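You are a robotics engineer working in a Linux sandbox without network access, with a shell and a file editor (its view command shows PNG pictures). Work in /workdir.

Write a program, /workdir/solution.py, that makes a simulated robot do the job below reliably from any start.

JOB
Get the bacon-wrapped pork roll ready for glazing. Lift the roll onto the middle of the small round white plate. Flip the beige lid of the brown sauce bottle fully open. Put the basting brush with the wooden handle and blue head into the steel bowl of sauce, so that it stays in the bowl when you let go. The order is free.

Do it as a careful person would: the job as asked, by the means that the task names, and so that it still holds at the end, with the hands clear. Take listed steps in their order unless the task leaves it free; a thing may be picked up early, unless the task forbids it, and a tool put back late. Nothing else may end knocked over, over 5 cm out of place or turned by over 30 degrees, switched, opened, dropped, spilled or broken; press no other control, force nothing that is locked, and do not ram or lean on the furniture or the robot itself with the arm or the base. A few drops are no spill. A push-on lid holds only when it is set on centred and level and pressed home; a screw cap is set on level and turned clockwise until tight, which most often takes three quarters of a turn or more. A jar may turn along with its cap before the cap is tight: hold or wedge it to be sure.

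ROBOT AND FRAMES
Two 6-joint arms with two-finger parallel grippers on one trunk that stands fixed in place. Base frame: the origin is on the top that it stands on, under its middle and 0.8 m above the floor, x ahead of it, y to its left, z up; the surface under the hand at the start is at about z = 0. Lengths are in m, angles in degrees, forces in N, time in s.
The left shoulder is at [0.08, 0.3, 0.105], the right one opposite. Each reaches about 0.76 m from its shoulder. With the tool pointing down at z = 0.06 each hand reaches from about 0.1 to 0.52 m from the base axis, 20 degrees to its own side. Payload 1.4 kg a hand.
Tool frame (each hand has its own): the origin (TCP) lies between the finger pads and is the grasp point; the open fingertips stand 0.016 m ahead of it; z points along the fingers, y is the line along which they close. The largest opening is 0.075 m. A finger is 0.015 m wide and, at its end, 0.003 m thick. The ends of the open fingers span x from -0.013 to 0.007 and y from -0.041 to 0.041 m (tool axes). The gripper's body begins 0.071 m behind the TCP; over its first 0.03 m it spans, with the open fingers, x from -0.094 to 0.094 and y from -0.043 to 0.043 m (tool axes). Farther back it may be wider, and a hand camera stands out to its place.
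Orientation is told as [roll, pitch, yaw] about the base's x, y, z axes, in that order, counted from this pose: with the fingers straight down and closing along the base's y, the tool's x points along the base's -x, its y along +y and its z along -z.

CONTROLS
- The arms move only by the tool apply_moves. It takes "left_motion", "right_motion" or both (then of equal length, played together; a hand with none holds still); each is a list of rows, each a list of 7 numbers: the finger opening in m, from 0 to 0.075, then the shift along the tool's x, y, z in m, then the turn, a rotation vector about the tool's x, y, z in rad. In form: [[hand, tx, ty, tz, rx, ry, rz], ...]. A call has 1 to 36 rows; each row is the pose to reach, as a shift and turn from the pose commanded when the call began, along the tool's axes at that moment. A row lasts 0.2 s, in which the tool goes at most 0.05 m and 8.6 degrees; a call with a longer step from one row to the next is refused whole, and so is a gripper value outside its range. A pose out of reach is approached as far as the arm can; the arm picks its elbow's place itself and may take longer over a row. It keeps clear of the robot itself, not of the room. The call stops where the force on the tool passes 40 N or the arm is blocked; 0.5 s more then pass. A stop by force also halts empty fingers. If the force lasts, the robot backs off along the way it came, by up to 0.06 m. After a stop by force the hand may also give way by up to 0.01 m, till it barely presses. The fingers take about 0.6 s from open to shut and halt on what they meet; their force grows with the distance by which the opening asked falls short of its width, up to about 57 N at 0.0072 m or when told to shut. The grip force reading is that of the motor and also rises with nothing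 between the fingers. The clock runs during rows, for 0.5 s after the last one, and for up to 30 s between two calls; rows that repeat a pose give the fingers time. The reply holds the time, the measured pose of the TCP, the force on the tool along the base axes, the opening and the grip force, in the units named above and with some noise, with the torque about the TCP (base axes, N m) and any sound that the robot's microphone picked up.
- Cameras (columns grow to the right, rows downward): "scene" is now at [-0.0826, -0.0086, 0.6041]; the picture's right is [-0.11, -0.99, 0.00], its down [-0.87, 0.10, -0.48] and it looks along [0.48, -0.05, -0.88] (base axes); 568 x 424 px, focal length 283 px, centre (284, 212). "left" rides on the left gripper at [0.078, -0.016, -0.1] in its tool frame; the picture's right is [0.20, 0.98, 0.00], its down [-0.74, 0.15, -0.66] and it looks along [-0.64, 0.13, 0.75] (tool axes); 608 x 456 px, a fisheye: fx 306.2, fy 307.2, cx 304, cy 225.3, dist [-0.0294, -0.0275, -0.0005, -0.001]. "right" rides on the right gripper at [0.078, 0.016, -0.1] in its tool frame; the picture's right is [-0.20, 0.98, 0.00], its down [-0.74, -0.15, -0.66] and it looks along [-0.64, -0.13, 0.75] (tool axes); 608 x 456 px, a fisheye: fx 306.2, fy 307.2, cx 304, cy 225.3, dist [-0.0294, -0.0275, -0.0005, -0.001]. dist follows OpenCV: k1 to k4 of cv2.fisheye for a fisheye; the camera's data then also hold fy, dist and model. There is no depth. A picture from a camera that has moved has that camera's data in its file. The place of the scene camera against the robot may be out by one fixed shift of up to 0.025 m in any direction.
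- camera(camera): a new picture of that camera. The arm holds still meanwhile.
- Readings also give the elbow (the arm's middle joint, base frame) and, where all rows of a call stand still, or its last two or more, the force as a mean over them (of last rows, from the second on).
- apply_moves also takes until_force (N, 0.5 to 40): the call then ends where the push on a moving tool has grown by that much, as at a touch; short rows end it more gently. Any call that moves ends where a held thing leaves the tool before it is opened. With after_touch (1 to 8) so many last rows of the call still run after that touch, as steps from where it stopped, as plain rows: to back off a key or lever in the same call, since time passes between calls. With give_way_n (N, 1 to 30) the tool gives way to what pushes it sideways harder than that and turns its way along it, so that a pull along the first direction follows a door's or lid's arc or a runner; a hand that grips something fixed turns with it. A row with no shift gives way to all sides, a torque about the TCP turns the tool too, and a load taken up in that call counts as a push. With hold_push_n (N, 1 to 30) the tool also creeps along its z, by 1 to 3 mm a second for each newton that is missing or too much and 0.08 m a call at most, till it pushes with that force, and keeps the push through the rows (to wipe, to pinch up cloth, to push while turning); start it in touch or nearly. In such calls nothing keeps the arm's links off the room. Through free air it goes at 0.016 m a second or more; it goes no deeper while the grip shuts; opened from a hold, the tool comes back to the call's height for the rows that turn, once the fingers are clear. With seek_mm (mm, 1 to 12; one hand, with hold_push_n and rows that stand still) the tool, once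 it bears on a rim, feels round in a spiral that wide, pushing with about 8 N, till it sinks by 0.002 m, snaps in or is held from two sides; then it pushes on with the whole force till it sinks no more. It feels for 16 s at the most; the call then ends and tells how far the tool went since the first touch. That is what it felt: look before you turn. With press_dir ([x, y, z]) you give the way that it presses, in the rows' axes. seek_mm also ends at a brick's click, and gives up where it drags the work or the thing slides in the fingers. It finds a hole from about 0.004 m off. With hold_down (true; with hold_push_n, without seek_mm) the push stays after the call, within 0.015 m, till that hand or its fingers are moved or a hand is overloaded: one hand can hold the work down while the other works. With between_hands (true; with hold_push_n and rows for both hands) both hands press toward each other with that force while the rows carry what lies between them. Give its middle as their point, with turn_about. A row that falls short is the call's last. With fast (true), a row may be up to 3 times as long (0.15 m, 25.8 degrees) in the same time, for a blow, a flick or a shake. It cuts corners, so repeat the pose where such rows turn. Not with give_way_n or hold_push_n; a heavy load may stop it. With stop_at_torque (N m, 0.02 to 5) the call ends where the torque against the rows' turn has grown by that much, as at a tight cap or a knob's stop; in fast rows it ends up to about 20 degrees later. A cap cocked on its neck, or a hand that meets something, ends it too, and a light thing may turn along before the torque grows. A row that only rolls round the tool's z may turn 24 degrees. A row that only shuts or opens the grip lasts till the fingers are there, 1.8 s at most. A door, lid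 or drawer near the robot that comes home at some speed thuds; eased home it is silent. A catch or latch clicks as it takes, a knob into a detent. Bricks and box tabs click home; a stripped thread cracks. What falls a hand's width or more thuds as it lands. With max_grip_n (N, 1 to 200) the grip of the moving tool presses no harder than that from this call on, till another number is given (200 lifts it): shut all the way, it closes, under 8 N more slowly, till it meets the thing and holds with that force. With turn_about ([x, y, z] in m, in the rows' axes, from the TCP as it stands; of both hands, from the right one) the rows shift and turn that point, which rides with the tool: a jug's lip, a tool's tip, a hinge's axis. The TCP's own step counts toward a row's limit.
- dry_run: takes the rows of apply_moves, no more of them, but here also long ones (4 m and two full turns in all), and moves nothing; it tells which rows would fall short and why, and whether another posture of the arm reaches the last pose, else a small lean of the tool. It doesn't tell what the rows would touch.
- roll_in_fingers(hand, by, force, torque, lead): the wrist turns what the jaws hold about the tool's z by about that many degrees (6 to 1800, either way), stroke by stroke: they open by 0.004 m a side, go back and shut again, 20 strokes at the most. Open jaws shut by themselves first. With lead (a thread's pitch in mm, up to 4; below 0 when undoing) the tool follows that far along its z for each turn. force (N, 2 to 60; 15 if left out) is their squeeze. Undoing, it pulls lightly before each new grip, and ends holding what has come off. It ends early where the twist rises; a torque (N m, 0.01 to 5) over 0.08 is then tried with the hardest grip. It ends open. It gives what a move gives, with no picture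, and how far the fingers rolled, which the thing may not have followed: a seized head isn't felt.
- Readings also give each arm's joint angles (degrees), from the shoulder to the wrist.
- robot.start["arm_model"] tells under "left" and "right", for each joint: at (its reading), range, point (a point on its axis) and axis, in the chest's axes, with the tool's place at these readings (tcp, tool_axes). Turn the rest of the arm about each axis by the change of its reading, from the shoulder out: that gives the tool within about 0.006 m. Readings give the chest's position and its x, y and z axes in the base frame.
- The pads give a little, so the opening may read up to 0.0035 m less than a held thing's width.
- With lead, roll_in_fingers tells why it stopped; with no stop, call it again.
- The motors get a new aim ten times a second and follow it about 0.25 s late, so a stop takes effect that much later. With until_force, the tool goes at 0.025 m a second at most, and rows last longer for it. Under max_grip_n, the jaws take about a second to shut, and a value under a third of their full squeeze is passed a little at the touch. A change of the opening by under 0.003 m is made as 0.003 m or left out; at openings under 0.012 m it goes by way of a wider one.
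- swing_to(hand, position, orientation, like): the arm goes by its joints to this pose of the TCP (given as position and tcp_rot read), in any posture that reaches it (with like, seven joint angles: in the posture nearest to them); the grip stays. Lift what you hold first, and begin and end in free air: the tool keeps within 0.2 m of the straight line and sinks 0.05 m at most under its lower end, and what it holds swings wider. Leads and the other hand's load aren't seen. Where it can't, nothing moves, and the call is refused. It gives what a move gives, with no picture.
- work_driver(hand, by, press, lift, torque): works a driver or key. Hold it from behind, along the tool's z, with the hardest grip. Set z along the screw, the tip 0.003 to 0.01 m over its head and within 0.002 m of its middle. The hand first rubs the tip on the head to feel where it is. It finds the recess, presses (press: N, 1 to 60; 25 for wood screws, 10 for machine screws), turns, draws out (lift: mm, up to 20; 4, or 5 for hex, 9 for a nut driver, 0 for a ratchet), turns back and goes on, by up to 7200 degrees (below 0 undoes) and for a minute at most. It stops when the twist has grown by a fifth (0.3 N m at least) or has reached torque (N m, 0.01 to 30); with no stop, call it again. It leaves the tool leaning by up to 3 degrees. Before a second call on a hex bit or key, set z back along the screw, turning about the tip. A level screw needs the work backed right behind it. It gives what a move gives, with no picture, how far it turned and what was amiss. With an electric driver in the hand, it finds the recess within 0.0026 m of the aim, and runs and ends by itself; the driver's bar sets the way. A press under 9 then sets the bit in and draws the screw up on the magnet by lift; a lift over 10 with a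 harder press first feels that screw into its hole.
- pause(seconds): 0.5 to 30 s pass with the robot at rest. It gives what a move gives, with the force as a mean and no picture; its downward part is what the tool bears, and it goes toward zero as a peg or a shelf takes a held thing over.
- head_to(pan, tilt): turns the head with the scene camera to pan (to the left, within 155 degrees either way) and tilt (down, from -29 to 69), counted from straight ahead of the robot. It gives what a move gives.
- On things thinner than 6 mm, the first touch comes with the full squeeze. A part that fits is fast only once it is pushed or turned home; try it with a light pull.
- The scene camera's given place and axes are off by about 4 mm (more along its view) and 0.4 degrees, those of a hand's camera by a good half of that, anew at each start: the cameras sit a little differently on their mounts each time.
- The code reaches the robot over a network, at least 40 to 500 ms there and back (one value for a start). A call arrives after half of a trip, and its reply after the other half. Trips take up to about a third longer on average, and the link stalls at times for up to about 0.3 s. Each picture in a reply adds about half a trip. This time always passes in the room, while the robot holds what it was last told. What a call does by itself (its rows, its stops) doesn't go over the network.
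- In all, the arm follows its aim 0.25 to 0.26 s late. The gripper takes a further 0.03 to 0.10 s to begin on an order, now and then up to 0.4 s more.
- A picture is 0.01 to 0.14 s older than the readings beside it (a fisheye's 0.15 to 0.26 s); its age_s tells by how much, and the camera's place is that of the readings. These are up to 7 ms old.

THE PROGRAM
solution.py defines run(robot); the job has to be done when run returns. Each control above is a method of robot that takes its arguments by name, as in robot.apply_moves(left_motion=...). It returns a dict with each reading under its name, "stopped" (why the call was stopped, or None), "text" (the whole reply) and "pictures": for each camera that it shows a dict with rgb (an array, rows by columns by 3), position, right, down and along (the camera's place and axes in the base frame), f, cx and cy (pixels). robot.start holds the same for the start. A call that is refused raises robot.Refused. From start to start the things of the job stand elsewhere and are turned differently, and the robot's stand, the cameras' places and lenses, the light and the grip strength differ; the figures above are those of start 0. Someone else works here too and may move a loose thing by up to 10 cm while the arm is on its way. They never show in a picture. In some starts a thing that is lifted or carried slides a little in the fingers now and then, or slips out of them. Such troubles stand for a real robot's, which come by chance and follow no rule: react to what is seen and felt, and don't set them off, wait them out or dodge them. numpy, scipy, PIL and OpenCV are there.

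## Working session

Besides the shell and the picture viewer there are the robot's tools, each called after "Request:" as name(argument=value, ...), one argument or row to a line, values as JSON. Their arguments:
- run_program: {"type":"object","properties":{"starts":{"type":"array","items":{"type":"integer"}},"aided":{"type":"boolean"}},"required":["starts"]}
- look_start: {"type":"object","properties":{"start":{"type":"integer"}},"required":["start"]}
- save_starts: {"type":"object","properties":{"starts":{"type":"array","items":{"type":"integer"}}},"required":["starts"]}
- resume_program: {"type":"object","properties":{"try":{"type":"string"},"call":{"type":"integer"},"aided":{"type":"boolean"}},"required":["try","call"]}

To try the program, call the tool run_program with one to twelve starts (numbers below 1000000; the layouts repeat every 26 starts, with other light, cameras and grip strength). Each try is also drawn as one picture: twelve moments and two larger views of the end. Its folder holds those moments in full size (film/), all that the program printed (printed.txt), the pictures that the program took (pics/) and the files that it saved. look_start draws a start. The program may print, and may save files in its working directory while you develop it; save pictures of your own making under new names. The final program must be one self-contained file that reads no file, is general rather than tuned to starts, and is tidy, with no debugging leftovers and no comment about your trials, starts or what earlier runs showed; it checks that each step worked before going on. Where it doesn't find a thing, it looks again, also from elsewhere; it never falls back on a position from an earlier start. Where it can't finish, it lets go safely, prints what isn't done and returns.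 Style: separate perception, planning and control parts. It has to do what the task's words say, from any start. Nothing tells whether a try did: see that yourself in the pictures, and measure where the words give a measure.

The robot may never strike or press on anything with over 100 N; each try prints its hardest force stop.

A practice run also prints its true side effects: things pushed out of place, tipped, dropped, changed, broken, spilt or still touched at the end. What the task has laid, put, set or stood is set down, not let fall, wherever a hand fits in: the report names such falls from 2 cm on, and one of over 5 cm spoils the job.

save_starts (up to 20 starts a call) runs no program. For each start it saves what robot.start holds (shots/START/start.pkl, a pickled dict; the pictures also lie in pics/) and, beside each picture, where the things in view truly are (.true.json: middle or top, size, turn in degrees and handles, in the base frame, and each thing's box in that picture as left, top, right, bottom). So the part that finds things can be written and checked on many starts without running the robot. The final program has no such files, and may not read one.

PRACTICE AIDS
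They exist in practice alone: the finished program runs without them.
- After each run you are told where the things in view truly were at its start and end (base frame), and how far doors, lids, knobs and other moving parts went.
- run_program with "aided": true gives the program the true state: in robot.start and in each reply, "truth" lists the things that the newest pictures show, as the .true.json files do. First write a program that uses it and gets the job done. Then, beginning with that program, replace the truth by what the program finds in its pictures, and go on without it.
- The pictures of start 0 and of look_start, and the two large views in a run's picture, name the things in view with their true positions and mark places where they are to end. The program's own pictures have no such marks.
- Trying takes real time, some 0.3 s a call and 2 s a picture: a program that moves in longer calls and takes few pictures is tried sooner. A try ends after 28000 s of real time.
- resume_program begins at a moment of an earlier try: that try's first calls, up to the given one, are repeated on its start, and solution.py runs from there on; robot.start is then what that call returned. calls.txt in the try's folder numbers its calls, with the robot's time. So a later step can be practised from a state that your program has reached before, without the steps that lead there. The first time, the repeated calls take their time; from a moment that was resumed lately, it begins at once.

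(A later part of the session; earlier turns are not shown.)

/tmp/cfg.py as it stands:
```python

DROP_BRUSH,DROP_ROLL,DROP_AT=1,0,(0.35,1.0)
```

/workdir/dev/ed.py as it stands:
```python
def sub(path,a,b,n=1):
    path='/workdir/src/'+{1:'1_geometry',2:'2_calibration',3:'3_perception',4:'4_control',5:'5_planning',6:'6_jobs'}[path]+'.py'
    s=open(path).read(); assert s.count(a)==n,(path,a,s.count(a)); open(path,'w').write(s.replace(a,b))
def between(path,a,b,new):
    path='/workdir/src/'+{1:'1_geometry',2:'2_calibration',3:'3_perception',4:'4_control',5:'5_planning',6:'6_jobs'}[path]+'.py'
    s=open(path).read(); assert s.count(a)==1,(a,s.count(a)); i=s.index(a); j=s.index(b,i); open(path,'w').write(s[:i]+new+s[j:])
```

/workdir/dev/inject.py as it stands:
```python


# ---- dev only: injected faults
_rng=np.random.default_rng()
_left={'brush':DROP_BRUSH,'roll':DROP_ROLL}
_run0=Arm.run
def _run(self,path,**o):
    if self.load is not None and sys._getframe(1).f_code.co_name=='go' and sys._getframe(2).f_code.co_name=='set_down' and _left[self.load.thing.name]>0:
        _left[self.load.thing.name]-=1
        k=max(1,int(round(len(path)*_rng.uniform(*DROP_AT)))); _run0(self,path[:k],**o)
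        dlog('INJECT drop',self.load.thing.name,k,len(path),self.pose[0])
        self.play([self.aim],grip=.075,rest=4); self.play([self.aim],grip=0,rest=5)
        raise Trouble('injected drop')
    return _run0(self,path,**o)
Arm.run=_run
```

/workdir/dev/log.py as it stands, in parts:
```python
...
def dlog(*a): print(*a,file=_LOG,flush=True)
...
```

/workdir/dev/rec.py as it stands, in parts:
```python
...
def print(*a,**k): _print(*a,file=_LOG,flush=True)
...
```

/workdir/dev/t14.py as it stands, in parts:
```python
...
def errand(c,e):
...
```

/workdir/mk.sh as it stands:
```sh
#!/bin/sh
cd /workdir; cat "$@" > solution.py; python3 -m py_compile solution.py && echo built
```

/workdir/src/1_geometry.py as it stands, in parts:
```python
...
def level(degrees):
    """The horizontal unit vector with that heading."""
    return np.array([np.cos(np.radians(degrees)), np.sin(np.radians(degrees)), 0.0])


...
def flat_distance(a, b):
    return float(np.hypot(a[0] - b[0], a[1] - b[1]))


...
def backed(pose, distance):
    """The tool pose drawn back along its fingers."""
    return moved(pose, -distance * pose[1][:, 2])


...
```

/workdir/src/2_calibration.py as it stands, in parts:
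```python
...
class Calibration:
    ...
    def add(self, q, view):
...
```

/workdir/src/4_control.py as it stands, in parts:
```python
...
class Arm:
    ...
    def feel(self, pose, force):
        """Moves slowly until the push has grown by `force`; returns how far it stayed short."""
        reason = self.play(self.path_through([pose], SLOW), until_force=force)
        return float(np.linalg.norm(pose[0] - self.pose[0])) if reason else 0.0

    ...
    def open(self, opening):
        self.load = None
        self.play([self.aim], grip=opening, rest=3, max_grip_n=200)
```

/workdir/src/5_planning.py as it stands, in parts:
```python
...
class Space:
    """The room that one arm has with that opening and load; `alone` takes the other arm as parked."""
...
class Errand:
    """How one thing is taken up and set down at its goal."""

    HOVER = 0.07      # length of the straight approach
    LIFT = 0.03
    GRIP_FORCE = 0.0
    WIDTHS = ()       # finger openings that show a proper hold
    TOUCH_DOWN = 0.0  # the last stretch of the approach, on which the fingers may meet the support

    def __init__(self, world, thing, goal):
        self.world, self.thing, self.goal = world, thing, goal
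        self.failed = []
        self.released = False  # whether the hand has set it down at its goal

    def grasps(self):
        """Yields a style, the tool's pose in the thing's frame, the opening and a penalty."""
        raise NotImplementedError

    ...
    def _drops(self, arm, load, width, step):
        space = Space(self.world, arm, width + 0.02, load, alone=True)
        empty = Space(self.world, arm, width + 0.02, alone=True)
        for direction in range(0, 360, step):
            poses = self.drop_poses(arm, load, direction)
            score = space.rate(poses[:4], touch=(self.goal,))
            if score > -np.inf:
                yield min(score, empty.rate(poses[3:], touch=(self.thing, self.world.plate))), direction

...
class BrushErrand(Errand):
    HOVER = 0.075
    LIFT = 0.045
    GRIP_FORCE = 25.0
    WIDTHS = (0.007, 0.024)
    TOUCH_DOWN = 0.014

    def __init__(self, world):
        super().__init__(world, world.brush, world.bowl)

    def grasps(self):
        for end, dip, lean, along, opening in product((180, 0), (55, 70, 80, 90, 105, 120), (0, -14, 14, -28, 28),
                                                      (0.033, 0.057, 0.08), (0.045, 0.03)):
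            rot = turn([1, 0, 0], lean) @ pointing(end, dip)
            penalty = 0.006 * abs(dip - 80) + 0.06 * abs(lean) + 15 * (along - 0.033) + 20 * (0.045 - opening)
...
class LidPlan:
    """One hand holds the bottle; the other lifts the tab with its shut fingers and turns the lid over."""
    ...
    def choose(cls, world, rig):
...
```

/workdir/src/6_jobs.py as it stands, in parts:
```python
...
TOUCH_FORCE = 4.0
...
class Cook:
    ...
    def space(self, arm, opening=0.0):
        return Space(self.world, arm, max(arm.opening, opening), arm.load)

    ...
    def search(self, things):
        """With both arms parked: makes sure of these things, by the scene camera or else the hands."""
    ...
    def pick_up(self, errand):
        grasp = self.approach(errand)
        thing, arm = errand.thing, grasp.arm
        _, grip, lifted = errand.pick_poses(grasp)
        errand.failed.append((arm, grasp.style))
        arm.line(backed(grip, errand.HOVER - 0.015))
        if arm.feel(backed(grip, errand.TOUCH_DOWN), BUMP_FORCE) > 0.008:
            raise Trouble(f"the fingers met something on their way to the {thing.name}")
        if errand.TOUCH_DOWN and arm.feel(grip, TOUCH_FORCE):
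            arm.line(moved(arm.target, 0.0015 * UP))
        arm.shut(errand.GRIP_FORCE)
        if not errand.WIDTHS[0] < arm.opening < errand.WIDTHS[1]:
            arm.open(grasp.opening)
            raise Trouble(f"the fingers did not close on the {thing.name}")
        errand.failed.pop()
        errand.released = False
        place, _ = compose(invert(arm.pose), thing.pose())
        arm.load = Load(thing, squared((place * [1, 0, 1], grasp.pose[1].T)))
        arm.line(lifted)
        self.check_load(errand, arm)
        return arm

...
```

```bash
cd /workdir && cat > /tmp/e.py <<'EOF'
exec(open('/workdir/dev/ed.py').read())
sub(5,'''        empty = Space(self.world, arm, width + 0.02, alone=True)
''','''        empty = Space(self.world, arm, width + 0.02, alone=True)
        empty.things = space.things
''')
sub(5,'''touch=(self.thing, self.world.plate))), direction''','''touch=(self.world.plate,))), direction''')
EOF
python3 /tmp/e.py; printf '\nDROP_BRUSH,DROP_ROLL,DROP_AT=0,1,(0.25,0.95)\n' > /tmp/cfg.py; ./mk.sh src/[1-6]_*.py dev/log.py /tmp/cfg.py dev/inject.py
```

```text
built
```

Request:
run_program(
  starts=[32,33,34,35,36],
  aided=true,
)

```text
start 32: the program ran to its end; ended at 236 s after 141 calls; force stops 0; side effects: none; picture: runs/022_start32/film.png
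truly, at the start (base frame, m): bacon-wrapped pork roll middle [0.438, 0.284, 0.043]; side plate top [0.38, -0.02, 0.006], turned -90.0 degrees; sauce flip lid middle [0.239, 0.1, 0.191], turned to -0.0 degrees (shut 0.0, open 150.0); pastry brush middle [0.251, -0.171, 0.022], turned -92.0 degrees; steel sauce bowl middle [0.44, -0.185, 0.026], turned -90.0 degrees; clear zip bag middle [0.466, 0.287, 0.02], its own corners [[0.355, 0.435, 0.02], [0.329, 0.163, 0.02], [0.578, 0.139, 0.02], [0.604, 0.411, 0.02]], 100% lying open; pounded pork cutlet middle [0.376, -0.386, 0.007]; ham slice middle [0.487, -0.337, 0.003], its own corners [[0.437, -0.287, 0.003], [0.437, -0.387, 0.003], [0.537, -0.387, 0.003], [0.537, -0.287, 0.003]], 100% lying open; white prep tray middle [0.485, -0.39, 0.008], turned -90.0 degrees; tongs middle [0.268, -0.386, 0.015], turned -90.0 degrees; shaker flap middle [0.539, 0.442, 0.167], turned to 62.0 degrees (shut 0.0, open 130.0); slab of sliced bacon middle [0.354, 0.474, 0.026]; black sifter cap middle [0.542, 0.448, 0.145], turned -90.0 degrees; barbecue rub shaker middle [0.542, 0.448, 0.086], turned -90.0 degrees; Swiss cheese slice middle [0.487, -0.445, 0.003], its own corners [[0.442, -0.4, 0.003], [0.442, -0.49, 0.003], [0.532, -0.49, 0.003], [0.532, -0.4, 0.003]], 100% lying open; bamboo cutting board middle [0.59, 0.287, 0.01], turned -92.0 degrees
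truly, at the end (base frame, m): bacon-wrapped pork roll middle [0.379, -0.026, 0.029]; side plate top [0.38, -0.02, 0.006], turned -90.0 degrees; sauce flip lid middle [0.28, 0.101, 0.195], turned to 150.0 degrees (shut 0.0, open 150.0); pastry brush middle [0.438, -0.133, 0.056], turned -90.0 degrees; steel sauce bowl middle [0.44, -0.185, 0.026], turned -89.0 degrees; tongs middle [0.268, -0.386, 0.015], turned -90.0 degrees; barbecue sauce bottle middle [0.238, 0.101, 0.093], turned -89.0 degrees; pounded pork cutlet middle [0.376, -0.386, 0.007]; slab of sliced bacon middle [0.354, 0.474, 0.026]; bacon wrapper middle [0.346, 0.498, 0.018], its own corners [[0.187, 0.54, 0.023], [0.229, 0.368, 0.0], [0.525, 0.465, 0.02], [0.382, 0.596, 0.07]], 99% lying open; clear zip bag middle [0.466, 0.287, 0.02], its own corners [[0.355, 0.435, 0.02], [0.329, 0.162, 0.02], [0.578, 0.139, 0.02], [0.604, 0.412, 0.02]], 100% lying open; shaker flap middle [0.539, 0.442, 0.167], turned to 62.0 degrees (shut 0.0, open 130.0); black sifter cap middle [0.542, 0.448, 0.145], turned -90.0 degrees; ham slice middle [0.487, -0.337, 0.003], its own corners [[0.437, -0.287, 0.003], [0.437, -0.387, 0.003], [0.537, -0.387, 0.003], [0.537, -0.287, 0.003]], 100% lying open; white prep tray middle [0.485, -0.39, 0.008], turned -90.0 degrees; barbecue rub shaker middle [0.542, 0.448, 0.086], turned -90.0 degrees
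truly, parts that move: sauce flip lid turns from 0 (shut) to 150 (open) degrees: -0 at the start, -0 to 150 on the way, 150 at the end; shaker flap turns from 0 (shut) to 130 (open) degrees: 62 at the start, 62 to 62 on the way, 62 at the end
Roll onto the plate: injected drop.
All three steps are done.

start 33: the program ran to its end; ended at 290 s after 166 calls; force stops 0; side effects: none; picture: runs/022_start33/film.png
truly, at the start (base frame, m): bacon-wrapped pork roll middle [0.438, 0.184, 0.043]; side plate top [0.38, -0.12, 0.006], turned -90.0 degrees; sauce flip lid middle [0.239, 0.0, 0.191], turned to -0.0 degrees (shut 0.0, open 150.0); pastry brush middle [0.251, -0.271, 0.022], turned -92.0 degrees; steel sauce bowl middle [0.44, -0.285, 0.026], turned -90.0 degrees; slab of sliced bacon middle [0.354, 0.374, 0.026]; black sifter cap middle [0.542, 0.348, 0.145], turned -90.0 degrees; barbecue rub shaker middle [0.542, 0.348, 0.086], turned -90.0 degrees; bacon wrapper middle [0.346, 0.398, 0.018], its own corners [[0.187, 0.44, 0.023], [0.229, 0.268, 0.0], [0.525, 0.365, 0.02], [0.382, 0.496, 0.07]], 99% lying open; clear zip bag middle [0.466, 0.187, 0.02], its own corners [[0.355, 0.335, 0.02], [0.329, 0.063, 0.02], [0.578, 0.039, 0.02], [0.604, 0.311, 0.02]], 100% lying open; ham slice middle [0.487, -0.437, 0.003], its own corners [[0.437, -0.387, 0.003], [0.437, -0.487, 0.003], [0.537, -0.487, 0.003], [0.537, -0.387, 0.003]], 100% lying open; side plate middle [0.38, -0.12, 0.01], turned -90.0 degrees; pounded pork cutlet middle [0.376, -0.486, 0.007]; white prep tray middle [0.485, -0.49, 0.008], turned -90.0 degrees; tongs middle [0.268, -0.486, 0.015], turned -90.0 degrees; bamboo cutting board middle [0.59, 0.187, 0.01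], turned -92.0 degrees
truly, at the end (base frame, m): bacon-wrapped pork roll middle [0.382, -0.112, 0.029]; side plate top [0.38, -0.12, 0.006], turned -90.0 degrees; sauce flip lid middle [0.279, 0.001, 0.195], turned to 150.0 degrees (shut 0.0, open 150.0); pastry brush middle [0.438, -0.231, 0.056], turned -89.0 degrees; steel sauce bowl middle [0.44, -0.285, 0.026], turned -90.0 degrees; slab of sliced bacon middle [0.354, 0.374, 0.026]; bacon wrapper middle [0.346, 0.398, 0.018], its own corners [[0.187, 0.44, 0.023], [0.229, 0.268, 0.0], [0.525, 0.365, 0.02], [0.382, 0.496, 0.07]], 99% lying open; shaker flap middle [0.539, 0.342, 0.167], turned to 62.0 degrees (shut 0.0, open 130.0); tongs middle [0.268, -0.486, 0.015], turned -90.0 degrees; black sifter cap middle [0.542, 0.348, 0.145], turned -90.0 degrees; pounded pork cutlet middle [0.376, -0.486, 0.007]; barbecue rub shaker middle [0.542, 0.348, 0.086], turned -90.0 degrees; clear zip bag middle [0.466, 0.187, 0.02], its own corners [[0.355, 0.335, 0.02], [0.328, 0.063, 0.02], [0.577, 0.038, 0.02], [0.604, 0.311, 0.02]], 100% lying open; side plate middle [0.38, -0.12, 0.01], turned -90.0 degrees; barbecue sauce bottle middle [0.238, 0.001, 0.093], turned -89.0 degrees; ham slice middle [0.487, -0.437, 0.003], its own corners [[0.437, -0.387, 0.003], [0.437, -0.487, 0.003], [0.537, -0.487, 0.003], [0.537, -0.387, 0.003]], 100% lying open
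truly, parts that move: sauce flip lid turns from 0 (shut) to 150 (open) degrees: -0 at the start, -0 to 150 on the way, 150 at the end; shaker flap turns from 0 (shut) to 130 (open) degrees: 62 at the start, 62 to 62 on the way, 62 at the end
Roll onto the plate: injected drop.
Brush into the bowl: the right arm was stopped: stopped in row 4 (right hand): the held thing left the tool; the commanded pose is now the measured one.
Brush into the bowl: the fingers did not close on the brush.
All three steps are done.

start 34: the program ran to its end; ended at 270 s after 139 calls; force stops 0; side effects: none; picture: runs/022_start34/film.png
truly, at the start (base frame, m): bacon-wrapped pork roll middle [0.438, 0.234, 0.043]; side plate top [0.38, -0.07, 0.006], turned -90.0 degrees; sauce flip lid middle [0.239, 0.05, 0.191], turned to -0.0 degrees (shut 0.0, open 150.0); pastry brush middle [0.251, -0.221, 0.022], turned -92.0 degrees; steel sauce bowl middle [0.44, -0.235, 0.026], turned -90.0 degrees; clear zip bag middle [0.466, 0.237, 0.02], its own corners [[0.355, 0.385, 0.02], [0.329, 0.113, 0.02], [0.578, 0.089, 0.02], [0.604, 0.361, 0.02]], 100% lying open; slab of sliced bacon middle [0.354, 0.424, 0.026]; shaker flap middle [0.539, 0.392, 0.167], turned to 62.0 degrees (shut 0.0, open 130.0); black sifter cap middle [0.542, 0.398, 0.145], turned -90.0 degrees; barbecue rub shaker middle [0.542, 0.398, 0.086], turned -90.0 degrees; ham slice middle [0.487, -0.387, 0.003], its own corners [[0.437, -0.337, 0.003], [0.437, -0.437, 0.003], [0.537, -0.437, 0.003], [0.537, -0.337, 0.003]], 100% lying open; bacon wrapper middle [0.346, 0.448, 0.018], its own corners [[0.187, 0.49, 0.023], [0.229, 0.318, 0.0], [0.525, 0.415, 0.02], [0.382, 0.546, 0.07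]], 99% lying open; pounded pork cutlet middle [0.376, -0.436, 0.007]; white prep tray middle [0.485, -0.44, 0.008], turned -90.0 degrees; tongs middle [0.268, -0.436, 0.015], turned -90.0 degrees; bamboo cutting board middle [0.59, 0.237, 0.01], turned -92.0 degrees
truly, at the end (base frame, m): bacon-wrapped pork roll middle [0.381, -0.071, 0.029]; side plate top [0.38, -0.07, 0.006], turned -90.0 degrees; sauce flip lid middle [0.282, 0.05, 0.195], turned to 150.0 degrees (shut 0.0, open 150.0); pastry brush middle [0.439, -0.18, 0.057], turned -91.0 degrees; steel sauce bowl middle [0.44, -0.235, 0.026], turned -90.0 degrees; slab of sliced bacon middle [0.354, 0.424, 0.026]; tongs middle [0.268, -0.436, 0.015], turned -90.0 degrees; bacon wrapper middle [0.346, 0.448, 0.018], its own corners [[0.187, 0.49, 0.023], [0.229, 0.318, 0.0], [0.525, 0.415, 0.02], [0.382, 0.546, 0.07]], 99% lying open; shaker flap middle [0.539, 0.392, 0.167], turned to 62.0 degrees (shut 0.0, open 130.0); black sifter cap middle [0.542, 0.398, 0.145], turned -90.0 degrees; pounded pork cutlet middle [0.376, -0.436, 0.007]; clear zip bag middle [0.466, 0.237, 0.02], its own corners [[0.355, 0.385, 0.02], [0.329, 0.113, 0.02], [0.578, 0.089, 0.02], [0.604, 0.361, 0.02]], 100% lying open; barbecue sauce bottle middle [0.24, 0.05, 0.093], turned -91.0 degrees; barbecue rub shaker middle [0.542, 0.398, 0.086], turned -90.0 degrees; ham slice middle [0.487, -0.387, 0.003], its own corners [[0.437, -0.337, 0.003], [0.437, -0.437, 0.003], [0.537, -0.437, 0.003], [0.537, -0.337, 0.003]], 100% lying open; white prep tray middle [0.485, -0.44, 0.008], turned -90.0 degrees
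truly, parts that move: sauce flip lid turns from 0 (shut) to 150 (open) degrees: -0 at the start, -0 to 150 on the way, 150 at the end; shaker flap turns from 0 (shut) to 130 (open) degrees: 62 at the start, 62 to 62 on the way, 62 at the end
Roll onto the plate: injected drop.
All three steps are done.

start 35: the program ran to its end; ended at 272 s after 143 calls; force stops 0; side effects: none; picture: runs/022_start35/film.png
truly, at the start (base frame, m): bacon-wrapped pork roll middle [0.438, 0.284, 0.043]; side plate top [0.38, -0.02, 0.006], turned -90.0 degrees; sauce flip lid middle [0.239, 0.1, 0.191], turned to -0.0 degrees (shut 0.0, open 150.0); pastry brush middle [0.251, -0.171, 0.022], turned -92.0 degrees; steel sauce bowl middle [0.44, -0.185, 0.026], turned -90.0 degrees; clear zip bag middle [0.466, 0.287, 0.02], its own corners [[0.355, 0.435, 0.02], [0.329, 0.163, 0.02], [0.578, 0.139, 0.02], [0.604, 0.411, 0.02]], 100% lying open; pounded pork cutlet middle [0.376, -0.386, 0.007]; ham slice middle [0.487, -0.337, 0.003], its own corners [[0.437, -0.287, 0.003], [0.437, -0.387, 0.003], [0.537, -0.387, 0.003], [0.537, -0.287, 0.003]], 100% lying open; white prep tray middle [0.485, -0.39, 0.008], turned -90.0 degrees; tongs middle [0.268, -0.386, 0.015], turned -90.0 degrees; shaker flap middle [0.539, 0.442, 0.167], turned to 62.0 degrees (shut 0.0, open 130.0); slab of sliced bacon middle [0.354, 0.474, 0.026]; black sifter cap middle [0.542, 0.448, 0.145], turned -90.0 degrees; barbecue rub shaker middle [0.542, 0.448, 0.086], turned -90.0 degrees; Swiss cheese slice middle [0.487, -0.445, 0.003], its own corners [[0.442, -0.4, 0.003], [0.442, -0.49, 0.003], [0.532, -0.49, 0.003], [0.532, -0.4, 0.003]], 100% lying open; bamboo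 cutting board middle [0.59, 0.287, 0.01], turned -92.0 degrees
truly, at the end (base frame, m): bacon-wrapped pork roll middle [0.38, -0.025, 0.029]; side plate top [0.38, -0.02, 0.006], turned -90.0 degrees; sauce flip lid middle [0.282, 0.101, 0.195], turned to 150.0 degrees (shut 0.0, open 150.0); pastry brush middle [0.438, -0.132, 0.057], turned -91.0 degrees; steel sauce bowl middle [0.44, -0.185, 0.026], turned -90.0 degrees; tongs middle [0.268, -0.386, 0.015], turned -90.0 degrees; barbecue sauce bottle middle [0.241, 0.101, 0.093], turned -89.0 degrees; pounded pork cutlet middle [0.376, -0.386, 0.007]; slab of sliced bacon middle [0.354, 0.474, 0.026]; bacon wrapper middle [0.346, 0.498, 0.018], its own corners [[0.187, 0.54, 0.023], [0.229, 0.368, 0.0], [0.525, 0.465, 0.02], [0.382, 0.596, 0.07]], 99% lying open; shaker flap middle [0.539, 0.442, 0.167], turned to 62.0 degrees (shut 0.0, open 130.0); clear zip bag middle [0.465, 0.286, 0.02], its own corners [[0.355, 0.436, 0.02], [0.326, 0.163, 0.02], [0.575, 0.137, 0.02], [0.603, 0.41, 0.02]], 100% lying open; black sifter cap middle [0.542, 0.448, 0.145], turned -90.0 degrees; ham slice middle [0.487, -0.337, 0.003], its own corners [[0.437, -0.287, 0.003], [0.437, -0.387, 0.003], [0.537, -0.387, 0.003], [0.537, -0.287, 0.003]], 100% lying open; white prep tray middle [0.485, -0.39, 0.008], turned -90.0 degrees; barbecue rub shaker middle [0.542, 0.448, 0.086], turned -90.0 degrees
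truly, parts that move: sauce flip lid turns from 0 (shut) to 150 (open) degrees: -0 at the start, -0 to 150 on the way, 150 at the end; shaker flap turns from 0 (shut) to 130 (open) degrees: 62 at the start, 62 to 62 on the way, 62 at the end
Roll onto the plate: injected drop.
All three steps are done.

start 36: the program ran to its end; ended at 260 s after 141 calls; force stops 0; side effects: none; picture: runs/022_start36/film.png
truly, at the start (base frame, m): bacon-wrapped pork roll middle [0.438, 0.184, 0.043]; side plate top [0.38, -0.12, 0.006], turned -90.0 degrees; sauce flip lid middle [0.239, 0.0, 0.191], turned to -0.0 degrees (shut 0.0, open 150.0); pastry brush middle [0.251, -0.271, 0.022], turned -92.0 degrees; steel sauce bowl middle [0.44, -0.285, 0.026], turned -90.0 degrees; slab of sliced bacon middle [0.354, 0.374, 0.026]; black sifter cap middle [0.542, 0.348, 0.145], turned -90.0 degrees; barbecue rub shaker middle [0.542, 0.348, 0.086], turned -90.0 degrees; bacon wrapper middle [0.346, 0.398, 0.018], its own corners [[0.187, 0.44, 0.023], [0.229, 0.268, 0.0], [0.525, 0.365, 0.02], [0.382, 0.496, 0.07]], 99% lying open; clear zip bag middle [0.466, 0.187, 0.02], its own corners [[0.355, 0.335, 0.02], [0.329, 0.063, 0.02], [0.578, 0.039, 0.02], [0.604, 0.311, 0.02]], 100% lying open; ham slice middle [0.487, -0.437, 0.003], its own corners [[0.437, -0.387, 0.003], [0.437, -0.487, 0.003], [0.537, -0.487, 0.003], [0.537, -0.387, 0.003]], 100% lying open; side plate middle [0.38, -0.12, 0.01], turned -90.0 degrees; pounded pork cutlet middle [0.376, -0.486, 0.007]; white prep tray middle [0.485, -0.49, 0.008], turned -90.0 degrees; tongs middle [0.268, -0.486, 0.015], turned -90.0 degrees; bamboo cutting board middle [0.59, 0.187, 0.01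], turned -92.0 degrees
truly, at the end (base frame, m): bacon-wrapped pork roll middle [0.382, -0.109, 0.029]; side plate top [0.38, -0.12, 0.006], turned -90.0 degrees; sauce flip lid middle [0.28, 0.001, 0.195], turned to 150.0 degrees (shut 0.0, open 150.0); pastry brush middle [0.448, -0.232, 0.058], turned -99.0 degrees; steel sauce bowl middle [0.439, -0.287, 0.026], turned -89.0 degrees; slab of sliced bacon middle [0.354, 0.374, 0.026]; bacon wrapper middle [0.346, 0.398, 0.018], its own corners [[0.187, 0.44, 0.023], [0.229, 0.268, 0.0], [0.525, 0.365, 0.02], [0.382, 0.496, 0.07]], 99% lying open; shaker flap middle [0.539, 0.342, 0.167], turned to 62.0 degrees (shut 0.0, open 130.0); tongs middle [0.268, -0.486, 0.015], turned -90.0 degrees; black sifter cap middle [0.542, 0.348, 0.145], turned -90.0 degrees; pounded pork cutlet middle [0.376, -0.486, 0.007]; barbecue rub shaker middle [0.542, 0.348, 0.086], turned -90.0 degrees; clear zip bag middle [0.466, 0.187, 0.02], its own corners [[0.355, 0.336, 0.02], [0.328, 0.063, 0.02], [0.577, 0.039, 0.02], [0.603, 0.312, 0.02]], 100% lying open; side plate middle [0.38, -0.12, 0.01], turned -90.0 degrees; ham slice middle [0.487, -0.437, 0.003], its own corners [[0.437, -0.387, 0.003], [0.437, -0.487, 0.003], [0.537, -0.487, 0.003], [0.537, -0.387, 0.003]], 100% lying open; barbecue sauce bottle middle [0.239, 0.0, 0.093], turned -90.0 degrees
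truly, parts that move: sauce flip lid turns from 0 (shut) to 150 (open) degrees: -0 at the start, -0 to 150 on the way, 150 at the end; shaker flap turns from 0 (shut) to 130 (open) degrees: 62 at the start, 62 to 62 on the way, 62 at the end
Roll onto the plate: injected drop.
All three steps are done.
```

```bash
cd /workdir && for s in 33 36; do echo == $s; awk '/INJECT|left the tool/{f=1} f' runs/022_start$s/log.txt | grep -v "go<withdraw\|back_out\|detect.*scene\|detect bottle\|observe bottle\|snap\|open_lid" | awk '/find_tab/{exit} 1' | grep "TROUBLE\|INJECT\|plan_\|load v\|detect\|observe roll\|verify\|feel<\|shut<" | cut -c1-165 | head -$((s==33?48:22)); done
```

```text
== 33
INJECT drop roll 14 22 [ 0.4066 -0.0144  0.0763]
TROUBLE injected drop
   detect roll v23 right [ 0.3973 -0.0401  0.0353 72.022 ] 0.74 T [0.403, -0.034, 0.039]   
   observe roll True [ 0.3973 -0.0401  0.0353 72.022 ]
   plan_grasp right (0, 65, 0) 0.075
   detect roll v24 right [ 0.3922 -0.0459  0.0405 91.1581] 0.86 T [0.403, -0.034, 0.039]   
   observe roll True [ 0.3922 -0.0459  0.0405 91.1581]
#56 r t96 cpu0.0 feel<pick_up n12 aim [ 0.392 -0.046  0.042] err [0.7 0.7 2.4] F [-0.6, -0.8, 1.4] w 0.075 
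#57 r t99 cpu0.0 shut<pick_up n1 aim [ 0.392 -0.046  0.042] err [2.9 1.6 1.3] F [-0.5, -1.5, -0.1] w 0.0502 
   load v25 [2.3 0.  1.4] change [0. 0. 0.] 0.0 [ 0.3914 -0.0495  0.0669 91.3794] T [0.392, -0.037, 0.061]   
   plan_drop 80
   load v27 [2.3 0.  1.4] change [0. 0. 0.] 0.0 [ 0.3863 -0.1225  0.0757 80.1948] T [0.389, -0.109, 0.068]   
   detect plate v27 right [ 0.3709 -0.1257  0.0212] 1.0 T [0.38, -0.12, 0.006] -90.0  
   load v28 [2.3 0.  1.4] change [0. 0. 0.] 0.0 [ 0.369  -0.1267  0.048  80.2059] T [0.374, -0.114, 0.041]   
#66 r t107 cpu0.0 feel<set_down n5 aim [ 0.373 -0.123  0.039] err [0. 0. 0.] F [-2.5, -1.5, -1.8] w 0.0469 stopped in row 5 (right hand): the force on the tool chang
   detect roll v29 right [ 0.3736 -0.1262  0.0326 86.009 ] 0.94 T [0.382, -0.112, 0.029]   
   observe roll True [ 0.3736 -0.1262  0.0326 86.009 ]
   detect plate v30 right [ 0.3687 -0.1203  0.0217] 0.93 T [0.38, -0.12, 0.006] -90.0  
   detect roll v30 right [ 0.3676 -0.1173  0.0331 82.1971] 0.97 T [0.382, -0.112, 0.029]   
   observe roll True [ 0.3762 -0.1209  0.0279 85.5237]
   verify True 0.0075
   detect brush v32 right [  0.247   -0.2703   0.0216 263.0635  15.0509] 1.0 T [0.251, -0.271, 0.022] -92.0 11 
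   plan_grasp right (180, 80, 0, 0.033) 0.045
   detect brush v33 right [  0.242   -0.2716   0.0297 266.9537  15.0769] 0.98 T [0.251, -0.271, 0.022] -92.0 11 
#79 r t127 cpu0.0 feel<pick_up n10 aim [ 0.244 -0.238  0.038] err [-0.5 -0.8  0.3] F [-0.6, 0.2, 0.3] w 0.0449 
#80 r t129 cpu0.0 feel<pick_up n3 aim [ 0.244 -0.238  0.024] err [ 0.2 -0.8  0.9] F [-0.8, 0.0, 1.2] w 0.0449 
#81 r t132 cpu0.0 shut<pick_up n1 aim [ 0.244 -0.238  0.024] err [ 0.4 -0.4 -0.1] F [-0.5, 0.3, -0.8] w 0.016 
TROUBLE the right arm was stopped: stopped in row 4 (right hand): the held thing left the tool; the commanded pose is now the measured one
   detect brush v35 right [  0.2091  -0.2651   0.0102 260.717    2.8258] 0.96 T [0.216, -0.268, 0.005] -98.0 179 
   plan_grasp right (180, 80, 0, 0.033) 0.045
   detect brush v36 right [  0.2053  -0.2709   0.015  260.851    5.4793] 0.98 T [0.216, -0.268, 0.005] -98.0 179 
#92 r t154 cpu0.0 feel<pick_up n10 aim [ 0.21  -0.24   0.032] err [ 1.1 -0.8  0.5] F [0.6, -0.7, 1.0] w 0.0447 
#93 r t156 cpu0.0 feel<pick_up n3 aim [ 0.211 -0.238  0.018] err [ 1.3 -0.2  0.1] F [-0.4, -1.1, 0.9] w 0.0447 
#94 r t159 cpu0.0 shut<pick_up n1 aim [ 0.211 -0.238  0.018] err [ 1.1 -0.1 -0.1] F [0.0, -0.7, 0.2] w 0.0009 
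TROUBLE the fingers did not close on the brush
   detect brush v38 right [  0.1604  -0.2581   0.0147 251.0714   1.0379] 0.97 T [0.169, -0.258, 0.005] -108.0 179 
   plan_grasp right (180, 90, 0, 0.057) 0.045
   detect brush v39 right [  0.1567  -0.2616   0.0226 250.1656   8.1246] 0.95 T [0.169, -0.258, 0.005] -108.0 179 
#104 r t179 cpu0.0 feel<pick_up n10 aim [ 0.179 -0.203  0.025] err [-0.1  0.8  0.9] F [-1.0, 0.2, 1.4] w 0.0452 
#105 r t180 cpu0.0 feel<pick_up n3 aim [ 0.178 -0.203  0.014] err [0. 0. 0.] F [-0.4, 0.7, 1.9] w 0.0452 stopped in row 4 (right hand): the force on the tool changed
#107 r t184 cpu0.0 shut<pick_up n1 aim [ 0.178 -0.203  0.015] err [ 1.  -0.2 -0. ] F [-0.4, -0.1, -0.3] w 0.0167 
   load v40 [55.7  7.6  2.7] change [-1.5  7.6 -6.5] 3.1 [   0.1537   -0.2541    0.0551 -111.3328    1.2376] T [0.163, -0.258, 0.044] -110.0 179 
   plan_drop 270
   load v42 [57.7  8.4 -0.7] change [ 2.   0.8 -3.4] 1.3 [  0.439   -0.3173   0.0923 -90.4694  -6.6715] T [0.448, -0.31, 0.086] -89.0 172 
   detect bowl v42 right [ 0.4304 -0.2938  0.0566] 0.95 T [0.44, -0.285, 0.026] -90.0 0 
   load v43 [50.2  7.   5.8] change [-7.5 -1.4  6.5] 2.9 [  0.4313  -0.2272   0.0645 -89.9815 -31.7742] T [0.439, -0.226, 0.063] -88.0 150 
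#117 r t198 cpu0.0 feel<set_down n3 aim [ 0.435 -0.192  0.096] err [0. 0. 0.] F [-3.3, -0.9, -1.4] w 0.0167 stopped in row 3 (right hand): the force on the tool chan
   detect brush v44 right [  0.4319  -0.2263   0.0542 -89.0555 -32.1679] 0.94 T [0.438, -0.231, 0.056] -89.0 156 
== 36
INJECT drop roll 10 21 [0.4126 0.0356 0.0749]
TROUBLE injected drop
#47 l t84 cpu0.0 feel<withdraw n10 aim [0.412 0.034 0.072] err [0. 0. 0.] F [-3.6, 2.5, 3.4] w 0.0359 stopped in row 4 (left hand): the force on the tool changed by 
   detect roll v23 left [ 0.413   0.0326  0.0429 97.2178] 0.84 T [0.413, 0.04, 0.043]   
   observe roll True [ 0.413   0.0326  0.0429 97.2178]
   plan_grasp right (0, 65, 0) 0.075
   detect roll v24 right [ 0.4068  0.0325  0.0449 99.5162] 0.93 T [0.413, 0.04, 0.043]   
   observe roll True [ 0.4068  0.0325  0.0449 99.5162]
   plan_grasp right (0, 65, 0) 0.075
   detect roll v25 right [ 0.4111  0.0286  0.0483 98.6592] 0.78 T [0.413, 0.04, 0.043]   
   observe roll True [ 0.4097  0.0334  0.0424 98.4985]
#60 r t110 cpu0.0 feel<pick_up n11 aim [0.41  0.033 0.043] err [-2.8  2.   2.3] F [-0.5, -0.1, 1.5] w 0.0749 
#61 r t113 cpu0.0 shut<pick_up n1 aim [0.41  0.033 0.043] err [-1.3  2.3 -0.3] F [3.4, 2.8, 1.9] w 0.0519 
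   load v26 [ 2.6 -0.  -0.4] change [0. 0. 0.] 0.0 [ 0.4078  0.0312  0.0711 98.8234] T [0.411, 0.039, 0.069]   
   plan_drop 80
   load v28 [ 2.6 -0.  -0.4] change [0. 0. 0.] 0.0 [ 0.3904 -0.1174  0.0726 80.281 ] T [0.397, -0.11, 0.07]   
   detect plate v28 right [ 0.375  -0.1178  0.0189] 1.0 T [0.38, -0.12, 0.006] -90.0  
   load v29 [ 2.6 -0.  -0.4] change [0. 0. 0.] 0.0 [ 0.3732 -0.1174  0.0467 80.3318] T [0.38, -0.111, 0.045]   
#70 r t124 cpu0.0 feel<set_down n5 aim [ 0.376 -0.115  0.031] err [0. 0. 0.] F [-0.2, 0.1, -0.2] w 0.0488 stopped in row 5 (right hand): the force on the tool change
   detect roll v30 right [ 0.378  -0.1165  0.0309 84.2138] 0.82 T [0.382, -0.109, 0.029]   
   observe roll True [ 0.378  -0.1165  0.0309 84.2138]
   detect plate v31 right [ 0.3772 -0.1188  0.0189] 0.91 T [0.38, -0.12, 0.006] -90.0  
```

```bash
cd /workdir && cat > /tmp/e.py <<'EOF'
exec(open('/workdir/dev/ed.py').read())
sub(6,'''        if errand.TOUCH_DOWN and arm.feel(grip, TOUCH_FORCE):''','''        if errand.TOUCH_DOWN and arm.feel(backed(grip, -errand.OVERREACH), TOUCH_FORCE):''')
sub(5,'''    TOUCH_DOWN = 0.0  # the last stretch of the approach, on which the fingers may meet the support
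''','''    TOUCH_DOWN = 0.0  # the last stretch of the approach, on which the fingers may meet the support
    OVERREACH = 0.0   # how far past the planned grip they feel for it
''')
sub(5,'''    TOUCH_DOWN = 0.014
''','''    TOUCH_DOWN, OVERREACH = 0.014, 0.008
''')
EOF
python3 /tmp/e.py
cat > dev/moves.py <<'EOF'
import glob,re,sys,numpy as np
n=0
for d in sorted(glob.glob('/workdir/runs/0[1-9]*')):
    try: L=open(d+'/log.txt').read().split('\n')
    except: continue
    if int(d.split('/')[-1][:3])<int(sys.argv[1]): continue
    n+=1; last={}; touched=set(); picks=0; out=[]; cur=None
    for l in L:
        m=re.match(r'\s+detect (\w+) .* T \[(.*?)\] *(\S*)',l)
        if m:
            p=np.array([float(x) for x in m[2].split(',')]); k=m[1]
            if k in last and k not in touched and np.hypot(*(p-last[k])[:2])>.02 and k!='bottle' or k=='bottle' and k in last and np.hypot(*(p-last[k])[:2])>.047: out.append(f'{k} moved {(p-last[k]).round(3)} {m[3]}')
            last[k]=p
            if k in('roll','brush') and 'scene' not in l: cur=k
        if 'shut<pick_up' in l: touched.add(cur)
        if 'left the tool' in l and l.startswith('#'): out.append('slip '+cur+' '+l.split()[4]+' '+re.search(r'row \d+',l)[0])
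    if out: print(d.split('/')[-1],out)
print(n)
EOF
python3 dev/moves.py 16
```

```text
018_start5 ['brush moved [-0.004  0.098 -0.017] -53.0']
019_start16 ['brush moved [-0.015  0.069 -0.016] -94.0']
019_start17 ['brush moved [-0.011  0.058 -0.016] -94.0', 'slip brush go<set_down row 7']
019_start18 ['brush moved [-0.082 -0.041 -0.016] -95.0']
019_start20 ['slip brush go<set_down row 10']
019_start22 ['brush moved [-0.079  0.005 -0.016] -105.0']
021_start29 ['brush moved [ 0.001  0.055 -0.017] -98.0', 'slip brush _run<pick_up row 4', 'slip brush _run<go row 10']
021_start31 ['brush moved [-0.013  0.051 -0.016] -91.0', 'brush moved [-0.01   0.026  0.   ] -92.0']
022_start33 ['slip brush _run<pick_up row 4']
40
```

```bash
cd /workdir && cat > dev/inject2.py <<'EOF'


# ---- dev only: shifted beliefs
_rng=np.random.default_rng()
_todo={'roll','plate','bowl','bottle'}
_R=dict(roll=.05,plate=.1,bowl=.058,bottle=.032)
def _shift(w,th):
    if th.name not in _todo: return
    _todo.discard(th.name)
    for _ in range(300):
        d=_rng.uniform(.05,.1)*level(_rng.uniform(0,360)); p=th.place+d
        if p[0]<.47 and p[0]>.22 and all(flat_distance(p,getattr(w,n).place)>_R[n]+_R[th.name]-.01 for n in _R if n!=th.name and not(n=='roll' and th.name=='plate')): break
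    else: return
    th.state[:3]+=d; th.views=[]; dlog('INJECT shift',th.name,d)
_pg=Errand.plan_grasp
def _w(self,arms): _shift(self.world,self.thing); return _pg(self,arms)
Errand.plan_grasp=_w
_pd=Errand.plan_drop
def _w(self,arm): _shift(self.world,self.goal); return _pd(self,arm)
Errand.plan_drop=_w
_ch=LidPlan.choose.__func__
def _w(cls,world,rig): _shift(world,world.bottle); return _ch(cls,world,rig)
LidPlan.choose=classmethod(_w)
EOF
./mk.sh src/[1-6]_*.py dev/log.py dev/inject2.py
```

```text
built
```

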